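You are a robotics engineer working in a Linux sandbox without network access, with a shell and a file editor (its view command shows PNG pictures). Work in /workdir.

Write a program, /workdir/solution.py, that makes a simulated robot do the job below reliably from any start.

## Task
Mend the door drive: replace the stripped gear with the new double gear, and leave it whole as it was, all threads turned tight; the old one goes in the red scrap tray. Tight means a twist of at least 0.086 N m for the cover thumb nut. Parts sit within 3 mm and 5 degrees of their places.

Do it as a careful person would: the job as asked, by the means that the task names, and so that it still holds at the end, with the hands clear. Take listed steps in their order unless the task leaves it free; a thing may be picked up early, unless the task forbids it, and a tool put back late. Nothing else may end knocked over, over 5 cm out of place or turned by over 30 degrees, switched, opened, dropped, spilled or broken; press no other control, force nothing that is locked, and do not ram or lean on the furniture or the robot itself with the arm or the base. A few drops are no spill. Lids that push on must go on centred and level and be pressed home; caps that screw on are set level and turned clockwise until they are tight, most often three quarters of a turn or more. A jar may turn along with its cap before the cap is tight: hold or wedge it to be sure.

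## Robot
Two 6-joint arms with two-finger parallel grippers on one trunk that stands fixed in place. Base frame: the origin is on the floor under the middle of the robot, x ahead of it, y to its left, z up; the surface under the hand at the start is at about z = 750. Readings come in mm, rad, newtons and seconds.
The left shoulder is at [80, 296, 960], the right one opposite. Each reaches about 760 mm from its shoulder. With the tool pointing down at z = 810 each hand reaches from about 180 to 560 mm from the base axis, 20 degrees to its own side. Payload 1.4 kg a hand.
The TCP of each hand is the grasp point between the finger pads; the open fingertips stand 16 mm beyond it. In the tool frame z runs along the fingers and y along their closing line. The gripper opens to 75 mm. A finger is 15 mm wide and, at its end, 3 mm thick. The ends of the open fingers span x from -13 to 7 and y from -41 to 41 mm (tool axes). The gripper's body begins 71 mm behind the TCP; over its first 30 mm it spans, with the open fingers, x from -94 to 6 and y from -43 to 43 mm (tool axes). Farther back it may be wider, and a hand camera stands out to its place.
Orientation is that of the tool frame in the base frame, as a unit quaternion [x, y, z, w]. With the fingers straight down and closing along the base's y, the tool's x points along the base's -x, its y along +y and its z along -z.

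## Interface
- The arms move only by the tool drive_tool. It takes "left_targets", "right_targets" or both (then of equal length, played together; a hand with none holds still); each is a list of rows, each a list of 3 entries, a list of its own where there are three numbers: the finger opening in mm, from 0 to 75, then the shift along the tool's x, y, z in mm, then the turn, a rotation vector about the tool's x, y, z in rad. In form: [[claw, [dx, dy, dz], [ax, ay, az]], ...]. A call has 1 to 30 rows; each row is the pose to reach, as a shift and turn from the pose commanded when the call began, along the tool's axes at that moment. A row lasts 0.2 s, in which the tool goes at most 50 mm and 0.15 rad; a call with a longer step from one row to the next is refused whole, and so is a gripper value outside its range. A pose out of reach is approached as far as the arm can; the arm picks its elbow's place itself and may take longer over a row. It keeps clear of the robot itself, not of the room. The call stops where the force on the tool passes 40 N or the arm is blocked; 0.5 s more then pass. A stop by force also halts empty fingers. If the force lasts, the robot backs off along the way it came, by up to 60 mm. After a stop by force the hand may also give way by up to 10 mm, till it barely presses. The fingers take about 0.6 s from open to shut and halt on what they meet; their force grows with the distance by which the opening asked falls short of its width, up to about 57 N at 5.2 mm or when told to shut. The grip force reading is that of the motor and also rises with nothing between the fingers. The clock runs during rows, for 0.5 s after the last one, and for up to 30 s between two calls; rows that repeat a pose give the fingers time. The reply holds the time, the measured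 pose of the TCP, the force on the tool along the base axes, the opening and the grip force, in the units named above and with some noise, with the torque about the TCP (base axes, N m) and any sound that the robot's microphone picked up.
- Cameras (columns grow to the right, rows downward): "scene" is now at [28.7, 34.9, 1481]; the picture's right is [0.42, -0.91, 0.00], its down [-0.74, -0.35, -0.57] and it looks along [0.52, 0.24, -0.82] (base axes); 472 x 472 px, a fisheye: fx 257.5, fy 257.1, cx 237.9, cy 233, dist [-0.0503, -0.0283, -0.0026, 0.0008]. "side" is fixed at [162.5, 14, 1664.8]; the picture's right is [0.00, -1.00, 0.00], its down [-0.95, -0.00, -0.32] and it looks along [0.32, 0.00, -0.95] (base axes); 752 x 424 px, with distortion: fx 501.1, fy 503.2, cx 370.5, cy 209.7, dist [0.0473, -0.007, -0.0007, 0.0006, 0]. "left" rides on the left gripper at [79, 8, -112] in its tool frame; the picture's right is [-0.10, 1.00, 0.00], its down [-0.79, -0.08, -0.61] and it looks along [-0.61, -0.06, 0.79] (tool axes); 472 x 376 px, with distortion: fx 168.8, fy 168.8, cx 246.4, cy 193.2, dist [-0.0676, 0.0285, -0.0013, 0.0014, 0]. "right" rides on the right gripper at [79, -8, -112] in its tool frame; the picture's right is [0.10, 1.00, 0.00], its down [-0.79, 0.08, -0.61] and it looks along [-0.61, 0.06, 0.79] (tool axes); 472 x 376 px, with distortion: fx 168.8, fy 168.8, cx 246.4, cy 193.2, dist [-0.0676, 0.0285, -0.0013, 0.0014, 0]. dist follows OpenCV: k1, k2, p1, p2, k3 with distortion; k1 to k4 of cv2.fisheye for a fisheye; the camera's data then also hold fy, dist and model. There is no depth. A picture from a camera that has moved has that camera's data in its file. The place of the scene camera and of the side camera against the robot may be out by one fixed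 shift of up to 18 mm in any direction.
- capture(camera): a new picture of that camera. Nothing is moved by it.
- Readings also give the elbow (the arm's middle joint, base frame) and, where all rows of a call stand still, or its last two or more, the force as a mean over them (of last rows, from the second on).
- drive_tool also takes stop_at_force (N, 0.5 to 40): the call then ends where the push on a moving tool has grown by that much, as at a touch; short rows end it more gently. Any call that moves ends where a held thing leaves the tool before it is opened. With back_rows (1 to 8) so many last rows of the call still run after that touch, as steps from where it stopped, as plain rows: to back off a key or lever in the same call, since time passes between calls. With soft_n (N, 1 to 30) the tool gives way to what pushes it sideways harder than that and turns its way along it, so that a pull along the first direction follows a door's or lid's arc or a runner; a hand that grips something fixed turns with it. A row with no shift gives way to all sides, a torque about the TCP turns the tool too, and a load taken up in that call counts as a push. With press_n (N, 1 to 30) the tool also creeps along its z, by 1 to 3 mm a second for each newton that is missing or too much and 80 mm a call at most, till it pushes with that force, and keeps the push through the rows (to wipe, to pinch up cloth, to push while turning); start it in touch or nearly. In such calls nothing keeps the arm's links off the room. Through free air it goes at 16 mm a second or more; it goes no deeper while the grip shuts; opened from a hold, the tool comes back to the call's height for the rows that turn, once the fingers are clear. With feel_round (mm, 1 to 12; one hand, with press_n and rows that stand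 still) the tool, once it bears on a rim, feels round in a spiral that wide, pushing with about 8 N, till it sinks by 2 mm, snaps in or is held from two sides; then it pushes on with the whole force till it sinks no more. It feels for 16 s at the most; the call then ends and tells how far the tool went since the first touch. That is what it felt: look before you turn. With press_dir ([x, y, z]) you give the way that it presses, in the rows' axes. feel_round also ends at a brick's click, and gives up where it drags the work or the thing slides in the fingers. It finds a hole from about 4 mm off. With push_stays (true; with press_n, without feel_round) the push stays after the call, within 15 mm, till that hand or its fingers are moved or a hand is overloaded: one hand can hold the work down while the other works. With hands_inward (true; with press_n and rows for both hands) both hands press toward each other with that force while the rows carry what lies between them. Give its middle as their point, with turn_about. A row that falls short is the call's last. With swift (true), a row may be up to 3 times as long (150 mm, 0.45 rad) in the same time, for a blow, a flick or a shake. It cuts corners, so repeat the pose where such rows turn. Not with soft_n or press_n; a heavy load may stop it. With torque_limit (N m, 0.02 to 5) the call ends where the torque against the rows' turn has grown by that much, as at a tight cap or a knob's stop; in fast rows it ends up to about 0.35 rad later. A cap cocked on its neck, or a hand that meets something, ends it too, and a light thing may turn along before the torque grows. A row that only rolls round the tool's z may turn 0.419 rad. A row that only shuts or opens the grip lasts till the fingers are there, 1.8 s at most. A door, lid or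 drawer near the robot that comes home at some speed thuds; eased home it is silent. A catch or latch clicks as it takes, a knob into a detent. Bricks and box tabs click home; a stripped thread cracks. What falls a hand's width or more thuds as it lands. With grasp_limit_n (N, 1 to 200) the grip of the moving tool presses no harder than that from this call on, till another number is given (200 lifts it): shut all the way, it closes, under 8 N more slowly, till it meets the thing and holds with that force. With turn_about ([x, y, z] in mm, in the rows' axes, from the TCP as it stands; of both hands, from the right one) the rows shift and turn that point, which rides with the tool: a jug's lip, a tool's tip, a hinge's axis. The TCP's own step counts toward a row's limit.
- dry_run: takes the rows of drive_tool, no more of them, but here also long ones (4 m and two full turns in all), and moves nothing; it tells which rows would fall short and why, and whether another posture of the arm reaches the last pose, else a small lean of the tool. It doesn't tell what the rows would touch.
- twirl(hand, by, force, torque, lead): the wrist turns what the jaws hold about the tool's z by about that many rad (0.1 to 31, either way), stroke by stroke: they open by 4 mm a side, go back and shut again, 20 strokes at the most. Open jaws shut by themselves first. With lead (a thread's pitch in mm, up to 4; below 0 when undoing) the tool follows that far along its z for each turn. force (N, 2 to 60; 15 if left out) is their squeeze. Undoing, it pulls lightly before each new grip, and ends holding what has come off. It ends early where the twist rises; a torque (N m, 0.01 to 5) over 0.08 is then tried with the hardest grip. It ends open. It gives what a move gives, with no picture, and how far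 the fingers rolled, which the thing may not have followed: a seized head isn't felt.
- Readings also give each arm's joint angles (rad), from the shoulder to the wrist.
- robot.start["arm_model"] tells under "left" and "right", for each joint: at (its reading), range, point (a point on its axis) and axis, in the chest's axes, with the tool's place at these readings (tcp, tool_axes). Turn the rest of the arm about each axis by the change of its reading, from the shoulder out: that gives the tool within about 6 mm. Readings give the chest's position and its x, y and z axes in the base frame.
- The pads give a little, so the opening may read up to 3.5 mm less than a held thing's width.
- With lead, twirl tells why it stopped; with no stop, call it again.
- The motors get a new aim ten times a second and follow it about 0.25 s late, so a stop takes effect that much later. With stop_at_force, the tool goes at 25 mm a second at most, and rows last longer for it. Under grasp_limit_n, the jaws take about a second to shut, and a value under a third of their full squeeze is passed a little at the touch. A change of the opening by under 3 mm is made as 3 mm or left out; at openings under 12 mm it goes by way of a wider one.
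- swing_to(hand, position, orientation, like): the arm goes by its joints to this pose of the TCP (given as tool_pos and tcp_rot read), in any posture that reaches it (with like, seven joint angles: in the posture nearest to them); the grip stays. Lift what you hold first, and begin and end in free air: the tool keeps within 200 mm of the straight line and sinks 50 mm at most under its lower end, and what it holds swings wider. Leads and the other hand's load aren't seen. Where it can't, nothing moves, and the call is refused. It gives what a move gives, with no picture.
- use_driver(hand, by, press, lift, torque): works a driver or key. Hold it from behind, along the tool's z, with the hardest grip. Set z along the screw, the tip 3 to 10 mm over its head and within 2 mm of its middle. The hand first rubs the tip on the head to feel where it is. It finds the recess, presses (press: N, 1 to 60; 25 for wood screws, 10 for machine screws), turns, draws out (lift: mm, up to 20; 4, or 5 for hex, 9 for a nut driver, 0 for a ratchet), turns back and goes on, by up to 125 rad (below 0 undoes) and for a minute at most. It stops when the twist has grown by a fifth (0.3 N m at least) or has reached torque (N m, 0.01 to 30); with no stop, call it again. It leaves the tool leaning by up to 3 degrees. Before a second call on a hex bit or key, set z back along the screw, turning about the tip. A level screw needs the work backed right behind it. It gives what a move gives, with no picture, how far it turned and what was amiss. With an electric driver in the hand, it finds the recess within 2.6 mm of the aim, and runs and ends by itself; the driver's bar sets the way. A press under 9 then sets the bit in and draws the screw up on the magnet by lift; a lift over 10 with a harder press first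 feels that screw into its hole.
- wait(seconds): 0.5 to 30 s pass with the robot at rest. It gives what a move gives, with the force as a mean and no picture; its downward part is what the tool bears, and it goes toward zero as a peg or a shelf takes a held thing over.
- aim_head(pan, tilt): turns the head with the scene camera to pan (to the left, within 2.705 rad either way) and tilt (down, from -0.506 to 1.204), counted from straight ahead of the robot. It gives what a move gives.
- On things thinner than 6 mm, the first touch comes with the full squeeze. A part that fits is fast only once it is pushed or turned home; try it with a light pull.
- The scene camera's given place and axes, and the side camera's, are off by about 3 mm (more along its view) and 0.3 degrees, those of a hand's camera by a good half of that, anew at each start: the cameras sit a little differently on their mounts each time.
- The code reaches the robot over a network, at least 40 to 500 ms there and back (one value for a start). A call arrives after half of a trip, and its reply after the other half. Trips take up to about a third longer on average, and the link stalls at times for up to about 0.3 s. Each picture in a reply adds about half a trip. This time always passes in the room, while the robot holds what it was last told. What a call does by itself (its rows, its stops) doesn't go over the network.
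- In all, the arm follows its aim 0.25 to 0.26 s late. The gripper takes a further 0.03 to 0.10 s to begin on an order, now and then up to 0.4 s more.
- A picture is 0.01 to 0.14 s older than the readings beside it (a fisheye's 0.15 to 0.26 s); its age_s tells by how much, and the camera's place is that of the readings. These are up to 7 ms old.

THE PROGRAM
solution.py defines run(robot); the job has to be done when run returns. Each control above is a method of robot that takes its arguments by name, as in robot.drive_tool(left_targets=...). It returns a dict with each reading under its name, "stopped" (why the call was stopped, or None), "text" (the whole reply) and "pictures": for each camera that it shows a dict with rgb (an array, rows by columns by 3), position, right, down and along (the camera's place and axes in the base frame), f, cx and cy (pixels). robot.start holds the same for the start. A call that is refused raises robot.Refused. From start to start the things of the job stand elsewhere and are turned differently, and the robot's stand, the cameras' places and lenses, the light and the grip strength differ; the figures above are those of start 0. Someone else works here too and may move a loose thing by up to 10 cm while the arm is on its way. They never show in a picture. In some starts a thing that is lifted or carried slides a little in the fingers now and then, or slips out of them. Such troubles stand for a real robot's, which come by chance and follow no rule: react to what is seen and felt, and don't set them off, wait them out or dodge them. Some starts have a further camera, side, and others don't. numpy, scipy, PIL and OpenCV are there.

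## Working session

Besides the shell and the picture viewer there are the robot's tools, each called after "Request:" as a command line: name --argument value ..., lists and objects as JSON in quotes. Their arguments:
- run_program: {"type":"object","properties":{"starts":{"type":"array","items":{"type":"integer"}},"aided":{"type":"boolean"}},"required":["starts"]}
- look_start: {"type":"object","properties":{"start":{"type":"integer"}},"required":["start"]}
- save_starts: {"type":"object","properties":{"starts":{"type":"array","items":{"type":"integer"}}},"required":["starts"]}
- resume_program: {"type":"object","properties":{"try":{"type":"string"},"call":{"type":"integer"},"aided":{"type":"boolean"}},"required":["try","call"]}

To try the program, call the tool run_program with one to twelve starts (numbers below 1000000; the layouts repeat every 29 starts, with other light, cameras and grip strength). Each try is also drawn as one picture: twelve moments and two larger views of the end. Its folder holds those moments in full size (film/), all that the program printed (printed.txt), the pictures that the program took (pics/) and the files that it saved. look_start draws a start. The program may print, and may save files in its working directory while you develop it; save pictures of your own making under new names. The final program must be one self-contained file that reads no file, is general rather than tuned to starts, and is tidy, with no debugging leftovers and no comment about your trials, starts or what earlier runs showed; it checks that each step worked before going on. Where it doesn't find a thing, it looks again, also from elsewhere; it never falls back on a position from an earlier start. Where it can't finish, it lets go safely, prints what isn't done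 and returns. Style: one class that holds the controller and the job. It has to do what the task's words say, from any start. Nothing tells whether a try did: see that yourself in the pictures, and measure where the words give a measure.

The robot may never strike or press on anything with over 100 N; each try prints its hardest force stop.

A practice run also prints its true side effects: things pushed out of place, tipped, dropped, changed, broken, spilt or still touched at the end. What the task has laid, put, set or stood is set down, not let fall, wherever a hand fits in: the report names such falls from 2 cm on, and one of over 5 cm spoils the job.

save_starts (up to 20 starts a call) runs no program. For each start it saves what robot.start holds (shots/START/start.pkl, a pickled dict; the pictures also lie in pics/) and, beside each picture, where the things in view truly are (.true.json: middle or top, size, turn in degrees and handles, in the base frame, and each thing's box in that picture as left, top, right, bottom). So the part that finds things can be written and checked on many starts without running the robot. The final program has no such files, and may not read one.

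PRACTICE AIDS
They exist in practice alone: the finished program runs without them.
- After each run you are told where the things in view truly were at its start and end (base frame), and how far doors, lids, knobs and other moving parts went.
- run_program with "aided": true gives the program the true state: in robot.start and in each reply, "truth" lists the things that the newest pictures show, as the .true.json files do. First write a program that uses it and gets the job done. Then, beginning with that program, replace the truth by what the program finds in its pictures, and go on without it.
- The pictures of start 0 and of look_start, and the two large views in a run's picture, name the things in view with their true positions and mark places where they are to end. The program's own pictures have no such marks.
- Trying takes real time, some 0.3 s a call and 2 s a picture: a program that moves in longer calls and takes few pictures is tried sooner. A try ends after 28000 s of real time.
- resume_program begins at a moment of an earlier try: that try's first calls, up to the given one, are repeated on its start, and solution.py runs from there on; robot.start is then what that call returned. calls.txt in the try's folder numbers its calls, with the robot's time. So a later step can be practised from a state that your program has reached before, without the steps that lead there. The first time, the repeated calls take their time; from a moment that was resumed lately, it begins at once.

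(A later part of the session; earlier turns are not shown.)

Request:
run_program --starts '[1,2,7,26]' --aided true

```text
start 1: the program ran to its end; ended at 89 s after 71 calls; force stops 0; side effects: none; picture: runs/013_start1/film.png
truly, at the start (base frame, mm): double gear middle [273.0, 297.0, 770.0], turned -85.0 degrees; drive cover middle [371.0, 74.0, 808.0], turned -45.0 degrees; cover thumb nut middle [371.0, 74.0, 831.0], turned -45.0 degrees; red scrap tray top [539.0, -48.0, 762.0], turned -45.0 degrees; drive leaflet middle [544.0, 219.0, 886.0], turned -45.0 degrees; door drive middle [371.0, 74.0, 796.0], turned -45.0 degrees; drive board middle [350.0, 53.0, 754.0], turned -45.0 degrees; scrap tray middle [539.0, -48.0, 767.0], turned -45.0 degrees; polish tin lid middle [279.0, 499.0, 766.0], turned -45.0 degrees; polish tin middle [279.0, 499.0, 759.0], turned -45.0 degrees; console screw bag middle [487.0, 469.0, 755.0]; craft mat middle [636.0, 283.0, 751.0], turned -45.0 degrees; lamp tester middle [152.0, 533.0, 764.0], turned -45.0 degrees; battery lid middle [130.0, 545.0, 773.0], turned to -0.0 degrees (shut 0.0, open 115.0); tweezer leg middle [478.0, 567.0, 756.0], turned to -0.0 degrees (shut 0.0, open 2.0); screwdriver middle [547.0, 489.0, 762.0], turned -6.0 degrees
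truly, at the end (base frame, mm): double gear middle [273.0, 297.0, 770.0], turned -85.0 degrees; drive cover middle [371.0, 74.0, 808.0], turned -45.0 degrees; cover thumb nut middle [371.0, 74.0, 831.0], turned -68.0 degrees; red scrap tray top [539.0, -48.0, 762.0], turned -45.0 degrees; door drive middle [371.0, 74.0, 796.0], turned -45.0 degrees; drive board middle [350.0, 53.0, 754.0], turned -45.0 degrees; drive leaflet middle [544.0, 219.0, 886.0], turned -45.0 degrees; scrap tray middle [539.0, -48.0, 767.0], turned -45.0 degrees; craft mat middle [636.0, 283.0, 751.0], turned -45.0 degrees
truly, parts that move: battery lid turns from 0 (shut) to 115 (open) degrees: -0 at the start, -0 to -0 on the way, -0 at the end; tweezer leg turns from 0 (shut) to 2 (open) degrees: -0 at the start, -0 to -0 on the way, -0 at the end; turntable plate turns from 0 (shut) to 360 (open) degrees: 0 at the start, 0 to 0 on the way, 0 at the end; bit case lid turns from 0 (shut) to 125 (open) degrees: -0 at the start, -0 to -0 on the way, -0 at the end

start 2: the program ran to its end; ended at 52 s after 39 calls; force stops 0; side effects: none; picture: runs/013_start2/film.png
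truly, at the start (base frame, mm): double gear middle [254.0, 217.0, 770.0], turned 170.0 degrees; drive cover middle [371.0, 74.0, 808.0], turned -45.0 degrees; cover thumb nut middle [371.0, 74.0, 831.0], turned -45.0 degrees; red scrap tray top [539.0, -48.0, 762.0], turned -45.0 degrees; door drive middle [371.0, 74.0, 796.0], turned -45.0 degrees; drive board middle [350.0, 53.0, 754.0], turned -45.0 degrees; drive leaflet middle [544.0, 219.0, 886.0], turned -45.0 degrees; scrap tray middle [539.0, -48.0, 767.0], turned -45.0 degrees; polish tin lid middle [279.0, 499.0, 766.0], turned -45.0 degrees; polish tin middle [279.0, 499.0, 759.0], turned -45.0 degrees; craft mat middle [636.0, 283.0, 751.0], turned -45.0 degrees
truly, at the end (base frame, mm): double gear middle [254.0, 217.0, 770.0], turned 170.0 degrees; drive cover middle [371.0, 75.0, 808.0], turned -45.0 degrees; cover thumb nut middle [371.0, 74.0, 831.0], turned -76.0 degrees; red scrap tray top [539.0, -48.0, 762.0], turned -45.0 degrees; door drive middle [371.0, 74.0, 796.0], turned -45.0 degrees; drive board middle [350.0, 53.0, 754.0], turned -45.0 degrees; drive leaflet middle [544.0, 219.0, 886.0], turned -45.0 degrees; scrap tray middle [539.0, -48.0, 767.0], turned -45.0 degrees; craft mat middle [636.0, 283.0, 751.0], turned -45.0 degrees; circuit board middle [786.0, 83.0, 755.0], turned -53.0 degrees; polish tin lid middle [279.0, 499.0, 766.0], turned -45.0 degrees
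truly, parts that move: battery lid turns from 0 (shut) to 115 (open) degrees: -0 at the start, -0 to -0 on the way, -0 at the end; turntable key slides from 0 (shut) to 2 (open) mm: -0 at the start, -0 to -0 on the way, -0 at the end; turntable plate turns from 0 (shut) to 360 (open) degrees: 0 at the start, 0 to 0 on the way, 0 at the end; bit case lid turns from 0 (shut) to 125 (open) degrees: -0 at the start, -0 to -0 on the way, -0 at the end; tweezer leg turns from 0 (shut) to 2 (open) degrees: -0 at the start, -0 to -0 on the way, -0 at the end

start 7: the program ran to its end; ended at 86 s after 71 calls; force stops 0; side effects: none; picture: runs/013_start7/film.png
truly, at the start (base frame, mm): double gear middle [337.0, 158.0, 770.0], turned -89.0 degrees; drive cover middle [442.0, 4.0, 808.0], turned -45.0 degrees; cover thumb nut middle [442.0, 4.0, 831.0], turned -45.0 degrees; red scrap tray top [610.0, -119.0, 762.0], turned -45.0 degrees; drive board middle [421.0, -18.0, 754.0], turned -45.0 degrees; door drive middle [442.0, 4.0, 796.0], turned -45.0 degrees; polish tin lid middle [350.0, 428.0, 766.0], turned -45.0 degrees; drive leaflet middle [615.0, 148.0, 886.0], turned -45.0 degrees; tester switch middle [221.0, 439.0, 777.0], slid to 0.0 (shut 0.0, open 12.0); polish tin middle [350.0, 428.0, 759.0], turned -45.0 degrees; lamp tester middle [222.0, 463.0, 764.0], turned -45.0 degrees; battery lid middle [201.0, 474.0, 773.0], turned to -0.0 degrees (shut 0.0, open 115.0); scrap tray middle [610.0, -119.0, 767.0], turned -45.0 degrees
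truly, at the end (base frame, mm): double gear middle [337.0, 158.0, 770.0], turned -89.0 degrees; drive cover middle [442.0, 4.0, 808.0], turned -45.0 degrees; cover thumb nut middle [442.0, 4.0, 831.0], turned -69.0 degrees; red scrap tray top [610.0, -119.0, 762.0], turned -45.0 degrees; door drive middle [442.0, 4.0, 796.0], turned -45.0 degrees; drive board middle [421.0, -18.0, 754.0], turned -45.0 degrees; drive leaflet middle [615.0, 148.0, 886.0], turned -45.0 degrees; scrap tray middle [610.0, -119.0, 767.0], turned -45.0 degrees; craft mat middle [707.0, 212.0, 751.0], turned -45.0 degrees; circuit board middle [857.0, 12.0, 755.0], turned -53.0 degrees; polish tin lid middle [350.0, 428.0, 766.0], turned -45.0 degrees
truly, parts that move: tester switch slides from 0 (shut) to 12 (open) mm: 0 at the start, 0 to 0 on the way, 0 at the end; battery lid turns from 0 (shut) to 115 (open) degrees: -0 at the start, -0 to -0 on the way, -0 at the end; turntable key slides from 0 (shut) to 2 (open) mm: -0 at the start, -0 to -0 on the way, -0 at the end; turntable plate turns from 0 (shut) to 360 (open) degrees: 0 at the start, 0 to 0 on the way, 0 at the end

start 26: the program ran to its end; ended at 50 s after 39 calls; force stops 0; side effects: none; picture: runs/013_start26/film.png
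truly, at the start (base frame, mm): double gear middle [439.0, 58.0, 770.0], turned -178.0 degrees; drive cover middle [515.0, 90.0, 808.0], turned -90.0 degrees; cover thumb nut middle [515.0, 90.0, 831.0], turned -90.0 degrees; red scrap tray top [547.0, -115.0, 762.0], turned -90.0 degrees; drive board middle [485.0, 90.0, 754.0], turned -90.0 degrees; door drive middle [515.0, 90.0, 796.0], turned -90.0 degrees; scrap tray middle [547.0, -115.0, 767.0], turned -90.0 degrees
truly, at the end (base frame, mm): double gear middle [439.0, 58.0, 770.0], turned -178.0 degrees; drive cover middle [515.0, 90.0, 808.0], turned -90.0 degrees; cover thumb nut middle [515.0, 90.0, 831.0], turned -98.0 degrees; red scrap tray top [547.0, -115.0, 762.0], turned -90.0 degrees; door drive middle [515.0, 90.0, 796.0], turned -90.0 degrees; drive board middle [485.0, 90.0, 754.0], turned -90.0 degrees; drive leaflet middle [740.0, 70.0, 886.0], turned -90.0 degrees; scrap tray middle [547.0, -115.0, 767.0], turned -90.0 degrees; craft mat middle [850.0, 50.0, 751.0], turned -90.0 degrees; circuit board middle [815.0, -197.0, 755.0], turned -98.0 degrees; polish tin lid middle [750.0, 455.0, 766.0], turned -90.0 degrees; polish tin middle [750.0, 455.0, 759.0], turned -90.0 degrees
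truly, parts that move: tester switch slides from 0 (shut) to 12 (open) mm: 0 at the start, 0 to 0 on the way, 0 at the end
```

```bash
cd /workdir; for s in 1 7 2 26; do echo == $s; grep -v spot runs/013_start$s/log.txt | sed 's/surp.*| nut/| nut/' | cut -c1-200; done
```

```text
== 1
found drive est [-3.7 31.6  0. ] -0.1 true [ 0.  29.7  0. ] 0 tilt 0 tray est [204.2  64.5  -0. ] 0.2 true [205.1  62.2   0. ] 0 tilt 0 (old) new gear est [-235.6  118.6    0. ] -0.0 true [-227.   118
6 12s overlook G [-54.6  30.8 133.8] h -0.00 | nut est [ 1.2 29.9 67. ] 0.1 true [ 0.  29.7 66.5] 0 tilt 0 | D [ 1.2 29.9] 0.1 [ 0.  29.7] 0.0
range 0.20943951023931956 -1.7525893145336793 2.047410685466322 0.14741068546632133
8 14s close_in G [  3.6  29.8 103.9] h -0.00 | nut est [ 1.1 29.8 67. ] 0.0 true [ 0.  29.7 66.5] 0 tilt 0 | D [ 1.1 29.8] 0.0 [ 0.  29.7] 0.0
10 16s close_in G [ 0.7 29.  87.1] h 0.00 | nut est [ 1.1 29.6 67. ] -0.0 true [ 0.  29.7 66.5] 0 tilt 0 | D [ 1.1 29.6] -0.0 [ 0.  29.7] 0.0
12 18s close_in G [ 1.1 28.8 76.4] h -0.00 | nut est [ 1.1 29.5 67. ] -0.0 true [ 0.  29.7 66.5] 0 tilt 0 | D [ 1.1 29.5] -0.0 [ 0.  29.7] 0.0
14 20s grasp G [ 1.2 29.2 76. ] h 0.00 | nut est [ 1.1 29.4 67. ] -0.1 true [ 0.  29.7 66.5] 0 tilt 0 | D [ 1.1 29.4] -0.1 [ 0.  29.7] 0.0
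   >> gripped h 0.000 lag [-2.6  8.4 14.3 -9.6  2.  -5.5] F [0.2, -0.3, 3.0] Tz [-13.    3.8 -14.8  10.7] grip 51.5 16.4
   >> undone h 1.500 lag [-3.1  7.3 -2.9  3.9  0.   7.9] F [-3.3, 3.8, -0.6] Tz [29.6 43.4 26.1 -2.4] grip 50.8 16.4
22 30s run G [ 1.4 27.2 76.6] h 1.50 | nut est [ 1.3 27.2 67.6] 86.0 true [ 0.  29.7 67.5] 86 tilt 0 | D [ 1.1 29.6] 0.1 [ 0.  29.7] 0.0
   >> do 0.60 h 0.604 lag [  0.7 -11.6   6.6  -4.3  -5.  -14. ] F [3.7, -2.9, -1.0] Tz [-104.7  -96.2  -49.7  -64.4] grip 51.2 16.4
   >> do 0.30 h 0.304 lag [  3.5  -5.1   9.5  -6.2  -1.8 -11.9] F [3.2, -2.9, 1.2] Tz [-40.  -50.2 -66.6 -52. ] grip 50.7 16.4
   >> do 0.10 h 0.113 lag [  3.1  -0.6   6.5  -0.4  -4.  -21.3] F [2.5, -2.2, 1.1] Tz [-148.2  -88.6 -144.8 -145.7] grip 51.1 16.4
   >> do 0.00 h 0.018 lag [  0.3  12.9  -8.2   7.6  -3.8 -25.3] F [-4.1, 2.8, -0.1] Tz [-120.2  -72.7 -109.2  -61.4] grip 50.9 16.4
39 53s run G [ 1.2 29.1 76.1] h 0.02 | nut est [ 1.1 29.2 67. ] 0.9 true [ 0.  29.7 66.5] 1 tilt 0 | D [ 1.1 29.4] -0.0 [ 0.  29.7] 0.0
   >> do -0.10 h -0.084 lag [  3.8  15.7 -11.1  10.2  -7.5 -23.6] F [-3.0, 2.0, 0.7] Tz [-179.5 -170.1 -185.  -161.1] grip 51.5 16.4
44 58s run G [ 1.3 29.  76.1] h -0.08 | nut est [ 1.2 29.1 67.1] -4.5 true [ 0.  29.7 66.5] -4 tilt 0 | D [ 1.1 29.3] -0.1 [ 0.  29.7] 0.0
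   >> do -0.20 h -0.173 lag [  4.1  14.   -8.4   7.8 -11.4 -32.9] F [-1.7, 0.8, 1.8] Tz [-185.8 -226.9 -231.4 -234.7] grip 50.9 16.4
49 64s run G [ 1.3 28.8 76.2] h -0.18 | nut est [ 1.2 28.9 67.2] -10.0 true [ 0.  29.7 66.5] -9 tilt 0 | D [ 1.1 29.2] -0.1 [ 0.  29.7] 0.0
   >> do -0.30 h -0.264 lag [  4.   15.1  -9.9  11.1 -12.4 -42.3] F [-2.0, 1.9, 2.7] Tz [-278.1 -336.4 -218.6 -210.3] grip 51.0 16.4
54 70s run G [ 1.4 28.6 76.3] h -0.27 | nut est [ 1.3 28.8 67.3] -15.5 true [ 0.  29.7 66.5] -14 tilt 0 | D [ 1.1 29.2] -0.1 [ 0.  29.7] 0.0
   >> do -0.40 h -0.361 lag [  1.4  14.9  -9.3  11.4 -13.2 -45.3] F [-2.7, 1.7, 1.3] Tz [-239.  -274.8 -270.9 -225.7] grip 50.7 16.4
59 76s run G [ 1.6 28.7 76.4] h -0.36 | nut est [ 1.6 28.8 67.3] -20.7 true [ 0.  29.7 66.5] -19 tilt 0 | D [ 1.1 29.2] -0.1 [ 0.  29.7] 0.0
   >> do -0.50 h -0.458 lag [  3.6  14.1  -8.7  11.7 -11.1 -47.7] F [-5.1, 4.0, 0.4] Tz [-220.8 -269.5 -236.9 -221.1] grip 51.2 16.4
64 81s run G [ 1.8 29.2 76. ] h -0.46 | nut est [ 1.8 29.3 67. ] -26.3 true [ 0.  29.7 66.5] -23 tilt 0 | D [ 1. 29.] -0.2 [ 0.  29.7] 0.0
   >> open h -0.491 lag [  2.9  11.5  -5.6   5.2  -8.2 -16.4] F [-3.0, 1.9, -0.5] Tz [-67.6 -73.5 -36.1 -68.9] grip 0.0 38.4
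69 86s run G [ 1.8 29.4 75.4] h -0.48 | nut est [ 1.  28.8 67. ] -0.1 true [ 0.  29.7 66.5] -23 tilt 0 | D [ 1.  28.8] -0.1 [ 0.  29.7] 0.0
71 89s run G [  0.8  27.4 108.1] h -0.49 | nut est [ 1. 29. 67.] -0.2 true [ 0.  29.7 66.5] -23 tilt 0 | D [ 1. 29.] -0.2 [ 0.  29.7] 0.0
SAVED end at call 71
== 7
found drive est [ 4.8 32.7  0. ] 0.3 true [-0.7 30.4  0. ] 0 tilt 0 (old) tray est [214.3  66.3  -0. ] 0.7 true [205.1  62.2   0. ] 0 tilt 0 (old) new gear est [-182.9   68.1    0. ] -0.0 true [-183.8
6 12s overlook G [-49.5  52.8 131.2] h 0.02 | nut est [ 1.7 30.5 67. ] 0.1 true [-0.7 30.4 66.5] 0 tilt 0 | D [ 1.7 30.5] 0.1 [-0.7 30.4] 0.0
range 0.20943951023931956 -1.744810209568588 2.055189790431413 0.1551897904314125
8 14s close_in G [  3.7  28.8 102.2] h -0.00 | nut est [ 1.6 30.4 67. ] 0.1 true [-0.7 30.4 66.5] 0 tilt 0 | D [ 1.6 30.4] 0.1 [-0.7 30.4] 0.0
10 16s close_in G [-0.4 28.1 84.4] h -0.00 | nut est [ 1.6 30.4 67. ] 0.1 true [-0.7 30.4 66.5] 0 tilt 0 | D [ 1.6 30.4] 0.1 [-0.7 30.4] 0.0
12 18s close_in G [ 1.1 31.6 76.7] h 0.00 | nut est [ 1.6 30.3 67. ] 0.0 true [-0.7 30.4 66.5] 0 tilt 0 | D [ 1.6 30.3] 0.0 [-0.7 30.4] 0.0
14 19s grasp G [ 1.1 31.6 76.7] h 0.00 | nut est [ 1.6 30.3 67. ] 0.0 true [-0.7 30.4 66.5] 0 tilt 0 | D [ 1.6 30.3] 0.0 [-0.7 30.4] 0.0
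   >> gripped h 0.002 lag [-3.6 -8.3  3.5 -3.5 -6.4 -5. ] F [2.8, -2.5, 0.5] Tz [-10.   -3.  -23.9   0.1] grip 58.1 16.2
   >> undone h 1.491 lag [ 0.9 11.3 -7.1  8.4  2.7 13.4] F [-4.5, 4.6, 0.2] Tz [92.8 53.4 60.6 29.4] grip 57.8 16.2
22 30s run G [ 1.6 27.9 76.9] h 1.49 | nut est [ 2.3 28.6 67.2] 85.5 true [-0.7 30.4 67.5] 85 tilt 0 | D [ 1.6 30.4] 0.2 [-0.7 30.4] 0.0
   >> do 0.60 h 0.600 lag [  3.5 -12.5   7.7  -5.1   0.9  -8.2] F [8.6, -7.1, 1.5] Tz [-109.9  -47.8  -36.6  -57.8] grip 57.8 16.2
   >> do 0.30 h 0.303 lag [  0.7 -16.3  13.   -9.2  -2.4 -14.2] F [5.4, -4.0, 0.4] Tz [-86.8 -99.2 -64.4 -36.4] grip 57.9 16.2
   >> do 0.10 h 0.112 lag [  1.1  -4.5  -5.2   2.8  -3.2 -20.1] F [-2.9, 2.9, -0.6] Tz [-107.2 -109.4 -125.1 -142.5] grip 58.8 16.2
   >> do 0.00 h 0.015 lag [  0.1  12.6  -7.9   6.3  -1.9 -20.7] F [-3.4, 2.6, -0.4] Tz [-144.6 -112.7 -113.7 -115.2] grip 58.5 16.2
39 51s run G [ 1.1 30.8 76.8] h 0.02 | nut est [ 1.6 30.1 67. ] 0.9 true [-0.7 30.4 66.5] 1 tilt 0 | D [ 1.6 30.3] 0.1 [-0.7 30.4] 0.0
   >> do -0.10 h -0.081 lag [  3.2   4.6  -7.5   7.4  -4.9 -27.4] F [-5.8, 4.2, -0.5] Tz [-178.5 -208.5 -156.6 -186.7] grip 57.7 16.2
44 56s run G [ 1.1 30.8 76.7] h -0.08 | nut est [ 1.6 30.1 67. ] -4.6 true [-0.7 30.4 66.5] -4 tilt 0 | D [ 1.6 30.3] 0.0 [-0.7 30.4] 0.0
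   >> do -0.20 h -0.173 lag [  4.5   6.1   5.8  -4.3  -9.5 -33. ] F [-2.4, 3.0, 0.7] Tz [-213.3 -214.6 -198.2 -136.7] grip 58.0 16.2
49 62s run G [ 1.3 30.7 76.7] h -0.18 | nut est [ 1.6 30.  67. ] -10.0 true [-0.7 30.4 66.5] -9 tilt 0 | D [ 1.6 30.2] 0.0 [-0.7 30.4] 0.0
   >> do -0.30 h -0.266 lag [  4.9  12.3  -4.7   6.7 -11.9 -39.5] F [-5.4, 3.2, 0.2] Tz [-247.3 -238.1 -208.5 -233.5] grip 58.2 16.2
54 67s run G [ 1.4 30.7 76.7] h -0.27 | nut est [ 1.7 29.9 66.9] -15.3 true [-0.7 30.4 66.5] -14 tilt 0 | D [ 1.6 30.1] 0.0 [-0.7 30.4] 0.0
   >> do -0.40 h -0.364 lag [  5.6  11.6  -4.2   6.2 -10.4 -41.6] F [-5.8, 3.4, -0.5] Tz [-279.1 -303.2 -280.6 -221.9] grip 58.1 16.2
59 73s run G [ 1.6 30.7 76.7] h -0.37 | nut est [ 1.8 30.  67. ] -20.9 true [-0.7 30.4 66.5] -19 tilt 0 | D [ 1.6 30.1] -0.0 [-0.7 30.4] 0.0
   >> do -0.50 h -0.461 lag [  3.1  11.1  -4.    7.5 -16.2 -46.4] F [-4.4, 3.1, -0.2] Tz [-361.6 -321.8 -293.8 -272.1] grip 57.5 16.2
64 78s run G [ 1.8 31.  76.4] h -0.46 | nut est [ 1.9 30.2 66.7] -26.6 true [-0.7 30.4 66.5] -24 tilt 0 | D [ 1.6 29.7] -0.0 [-0.7 30.4] 0.0
   >> open h -0.496 lag [  3.7  10.9  -4.    7.5 -11.2 -14.5] F [-0.8, 0.9, 0.3] Tz [-71.9 -81.7 -38.8 -86.9] grip 0.0 38.4
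69 83s run G [ 2.2 31.  76.4] h -0.49 | nut est [ 1.6 29.5 67. ] -0.1 true [-0.7 30.4 66.5] -24 tilt 0 | D [ 1.6 29.5] -0.1 [-0.7 30.4] 0.0
71 86s run G [  3.2  28.8 111.1] h -0.49 | nut est [ 1.5 29.5 67. ] -0.1 true [-0.7 30.4 66.5] -24 tilt 0 | D [ 1.5 29.5] -0.1 [-0.7 30.4] 0.0
SAVED end at call 71
== 2
found drive est [-4.8 29.7  0. ] 0.5 true [ 0.  29.7  0. ] 0 tilt 0 tray est [203.9  63.6  -0. ] 1.7 true [205.1  62.2   0. ] 0 tilt 0 (old) new gear est [-191.6   48.     0. ] -0.0 true [-183.8   48.
6 12s overlook G [-50.6  44.8 133.2] h 0.02 | nut est [ 0.7 29.8 67. ] -0.1 true [ 0.  29.7 66.5] 0 tilt 0 | D [ 0.7 29.8] -0.1 [ 0.  29.7] 0.0
range 0.20943951023931956 -1.7348956010680416 2.0651043989319597 0.16510439893195888
8 14s close_in G [  1.7  31.6 104.7] h -0.00 | nut est [ 0.7 29.7 67. ] -0.1 true [ 0.  29.7 66.5] 0 tilt 0 | D [ 0.7 29.7] -0.1 [ 0.  29.7] 0.0
10 16s close_in G [-0.9 29.2 87.1] h -0.00 | nut est [ 0.7 29.6 67. ] -0.0 true [ 0.  29.7 66.5] 0 tilt 0 | D [ 0.7 29.6] -0.0 [ 0.  29.7] 0.0
12 18s close_in G [-0.3 29.3 75.9] h 0.00 | nut est [ 0.7 29.6 67. ] -0.0 true [ 0.  29.7 66.5] 0 tilt 0 | D [ 0.7 29.6] -0.0 [ 0.  29.7] 0.0
14 19s grasp G [-0.4 31.5 76. ] h -0.00 | nut est [ 0.7 29.6 67. ] 0.0 true [ 0.  29.7 66.5] 0 tilt 0 | D [ 0.7 29.6] 0.0 [ 0.  29.7] 0.0
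   >> gripped h -0.003 lag [  0.1  10.7  11.9 -11.7 -14.1   0.9] F [-1.6, -0.1, 3.0] Tz [ -4.4 -29.5 -38.2 -42. ] grip 56.8 16.3
   >> undone h 1.494 lag [  0.7  12.8 -15.4  20.3  -4.7  13.3] F [-1.2, 1.4, -0.2] Tz [111.   54.9  43.7  77.1] grip 57.3 16.3
22 29s run G [-0.3 26.5 76.2] h 1.49 | nut est [ 0.8 27.7 67.2] 85.5 true [ 0.  29.7 67.5] 85 tilt 0 | D [ 0.7 29.7] 0.2 [ 0.  29.7] 0.0
   STOP 23 stopped in row 16 (left hand): the torque grew by the amount asked; the commanded pose is now the measured one
   TEXT 23 stopped in row 16 (left hand): the torque grew by the amount asked; the commanded pose is now the measured one
   >> fast h -0.479 lag [0. 0. 0. 0. 0. 0.] F [0.4, 0.2, 0.0] Tz [78.  69.1 31.7 33.5] grip 57.0 16.3
27 39s run G [ 0.9 31.7 75.3] h -0.48 | nut est [ 1.3 30.2 66.4] -27.6 true [ 0.  29.7 66.5] -27 tilt 0 | D [ 0.7 29.4] 0.1 [ 0.  29.7] 0.0
   >> more h -0.555 lag [  4.7   5.3  -5.    9.1  -5.3 -32.6] F [-1.0, 1.0, 0.7] Tz [-160.3 -157.6 -144.  -144.5] grip 56.4 16.3
32 44s run G [ 1.  31.5 75.4] h -0.55 | nut est [ 1.4 30.  66.5] -31.7 true [ 0.  29.7 66.5] -31 tilt 0 | D [ 0.7 29. ] 0.1 [ 0.  29.7] 0.0
   >> open h -0.564 lag [  5.2   6.1  -5.8   1.9   3.6 -22.3] F [-2.5, 1.9, -0.3] Tz [-90.5 -66.  -68.3 -66.6] grip 0.0 38.1
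37 49s run G [-0.3 29.5 75.8] h -0.56 | nut est [ 0.7 28.9 67. ] 0.1 true [ 0.  29.7 66.5] -31 tilt 0 | D [ 0.7 28.9] 0.1 [ 0.  29.7] 0.0
39 52s run G [  0.3  27.9 108.1] h -0.57 | nut est [ 0.6 29.  67. ] 0.0 true [ 0.  29.7 66.5] -31 tilt 0 | D [ 0.6 29. ] 0.0 [ 0.  29.7] 0.0
SAVED end at call 39
== 26
found drive est [-1.6 30.4  0. ] 1.0 true [ 0. 30.  0.] 0 tilt 0 tray est [208.  69.  -0.] 1.0 true [205.  62.   0.] 0 tilt 0 (old) new gear est [ 33.6 -46.8   0. ] -0.0 true [ 32.  -46.   -0.5] -88 t
6 12s overlook G [-77.1  35.8 136.5] h 0.13 | nut est [ 3.3 28.8 67. ] -0.0 true [ 0.  30.  66.5] 0 tilt 0 | D [ 3.3 28.8] -0.0 [ 0. 30.] 0.0
range 0.20943951023931956 -0.5111508177596342 2.8888491822403672 1.1888491822403657
8 14s close_in G [  3.6  22.9 101.2] h 0.00 | nut est [ 3.3 28.9 67. ] -0.1 true [ 0.  30.  66.5] 0 tilt 0 | D [ 3.3 28.9] -0.1 [ 0. 30.] 0.0
10 16s close_in G [ 5.7 27.2 88.6] h -0.01 | nut est [ 3.2 28.8 67. ] -0.1 true [ 0.  30.  66.5] 0 tilt 0 | D [ 3.2 28.8] -0.1 [ 0. 30.] 0.0
12 18s close_in G [ 4.4 27.8 76.6] h -0.00 | nut est [ 3.2 28.9 67. ] -0.0 true [ 0.  30.  66.5] 0 tilt 0 | D [ 3.2 28.9] -0.0 [ 0. 30.] 0.0
14 19s grasp G [ 4.1 28.6 76.7] h -0.00 | nut est [ 3.2 28.9 67. ] -0.0 true [ 0.  30.  66.5] 0 tilt 0 | D [ 3.2 28.9] -0.0 [ 0. 30.] 0.0
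   >> gripped h -0.002 lag [ -6.5 -18.5  19.6 -13.9  -5.9  -5.5] F [0.8, -0.7, 0.3] Tz [ 13.7   1.8   0.1 -16.3] grip 52.4 16.1
   >> undone h 1.493 lag [ -1.1  14.5 -11.2   4.6  -4.8  19.4] F [-0.8, -0.3, 0.3] Tz [101.4  77.4 128.7 116.5] grip 52.0 16.1
22 29s run G [ 3.4 27.6 77. ] h 1.50 | nut est [ 3.1 26.8 67.3] 85.8 true [ 0.  30.  67.5] 85 tilt 0 | D [ 3.2 29. ] 0.2 [ 0. 30.] 0.0
   STOP 23 stopped in row 14 (left hand): the torque grew by the amount asked; the commanded pose is now the measured one
   TEXT 23 stopped in row 14 (left hand): the torque grew by the amount asked; the commanded pose is now the measured one
   >> fast h -0.087 lag [0. 0. 0. 0. 0. 0.] F [-2.6, 1.9, 0.8] Tz [160.   90.2 110.2  99.2] grip 52.4 16.2
27 38s run G [ 4.2 29.  76.8] h -0.09 | nut est [ 3.3 29.1 67. ] -5.0 true [ 0.  30.  67.5] -5 tilt 0 | D [ 3.2 29. ] 0.0 [ 0. 30.] 0.0
   >> more h -0.154 lag [ -0.7  29.3 -36.8  33.2  -5.8 -43.2] F [7.4, -2.7, 1.7] Tz [-189.9 -155.5 -133.5 -117.9] grip 51.7 16.1
32 43s run G [ 4.2 28.8 76.6] h -0.15 | nut est [ 3.4 29.1 66.9] -8.8 true [ 0.  30.  66.5] -8 tilt 0 | D [ 3.2 28.9] -0.1 [ 0. 30.] 0.0
   >> open h -0.175 lag [ -0.   22.5 -24.8  15.9  -3.4 -20.1] F [-1.8, 0.4, 0.5] Tz [ -85.9 -105.3  -66.6  -79.3] grip 0.0 38.1
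37 48s run G [ 4.  27.4 76.6] h -0.17 | nut est [ 3.1 28.9 67. ] -0.1 true [ 0.  30.  66.5] -9 tilt 0 | D [ 3.1 28.9] -0.1 [ 0. 30.] 0.0
39 50s run G [  2.4  22.9 108.3] h -0.17 | nut est [ 3.1 28.9 67. ] -0.1 true [ 0.  30.  66.5] -8 tilt 0 | D [ 3.1 28.9] -0.1 [ 0. 30.] 0.0
SAVED end at call 39
```

```bash
cd /workdir; for s in 1 2 7 26; do echo == $s; ls -l --time-style=full-iso runs/013_start$s/views runs/013_start$s/*.txt | awk '{print substr($7,1,8),$9}' | tr '\n' ' '; echo; done; nproc; cat runs/013_start2/calls.txt | cut -c1-100 | head -50
```

```text
== 1
00:00:00 runs/013_start1/calls.txt 12:21:13 runs/013_start1/log.txt 12:10:08 runs/013_start1/printed.txt       12:10:29 0004_head.pkl 12:10:39 0006_overlook.pkl 12:10:45 0008_close_in.pkl 12:10:50 0010_close_in.pkl 12:10:56 0012_close_in.pkl 12:11:06 0014_grasp.pkl 12:12:30 0022_run.pkl 12:15:43 0039_run.pkl 12:16:27 0044_run.pkl 12:17:12 0049_run.pkl 12:18:11 0054_run.pkl 12:19:13 0059_run.pkl 12:20:11 0064_run.pkl 12:21:00 0069_run.pkl 12:21:13 0071_run.pkl 
== 2
00:00:00 runs/013_start2/calls.txt 12:16:20 runs/013_start2/log.txt 12:10:07 runs/013_start2/printed.txt       12:10:29 0004_head.pkl 12:10:39 0006_overlook.pkl 12:10:45 0008_close_in.pkl 12:10:49 0010_close_in.pkl 12:10:55 0012_close_in.pkl 12:11:10 0014_grasp.pkl 12:12:49 0022_run.pkl 12:14:33 0027_run.pkl 12:15:27 0032_run.pkl 12:16:08 0037_run.pkl 12:16:20 0039_run.pkl 
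== 7
00:00:00 runs/013_start7/calls.txt 12:20:22 runs/013_start7/log.txt 12:10:07 runs/013_start7/printed.txt       12:10:27 0004_head.pkl 12:10:39 0006_overlook.pkl 12:10:44 0008_close_in.pkl 12:10:49 0010_close_in.pkl 12:10:53 0012_close_in.pkl 12:11:03 0014_grasp.pkl 12:12:30 0022_run.pkl 12:15:34 0039_run.pkl 12:16:17 0044_run.pkl 12:17:07 0049_run.pkl 12:18:00 0054_run.pkl 12:18:57 0059_run.pkl 12:19:55 0064_run.pkl 12:20:14 0069_run.pkl 12:20:22 0071_run.pkl 
== 26
00:00:00 runs/013_start26/calls.txt 12:15:04 runs/013_start26/log.txt 12:10:08 runs/013_start26/printed.txt       12:10:28 0004_head.pkl 12:10:38 0006_overlook.pkl 12:10:44 0008_close_in.pkl 12:10:48 0010_close_in.pkl 12:10:54 0012_close_in.pkl 12:11:05 0014_grasp.pkl 12:12:24 0022_run.pkl 12:13:44 0027_run.pkl 12:14:30 0032_run.pkl 12:14:53 0037_run.pkl 12:15:04 0039_run.pkl 
2
1 3.5 s drive_tool
2 6.1 s drive_tool
3 7.3 s aim_head
4 7.5 s capture
5 11.9 s drive_tool
6 12.0 s capture
7 14.1 s drive_tool
8 14.2 s capture
9 15.9 s drive_tool
10 16.1 s capture
11 17.6 s drive_tool
12 17.7 s capture
13 19.3 s drive_tool
14 19.4 s capture
15 20.6 s wait
16 21.7 s wait
17 22.9 s wait
18 26.1 s drive_tool
19 27.2 s wait
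20 28.3 s wait
21 29.4 s wait
22 29.6 s capture
23 35.7 s drive_tool
24 36.8 s wait
25 38.0 s wait
26 39.1 s wait
27 39.2 s capture
28 41.0 s drive_tool
29 42.1 s wait
30 43.2 s wait
31 44.3 s wait
32 44.4 s capture
33 45.7 s drive_tool
34 46.8 s wait
35 47.9 s wait
36 49.0 s wait
37 49.2 s capture
38 51.5 s drive_tool
39 51.6 s capture
```

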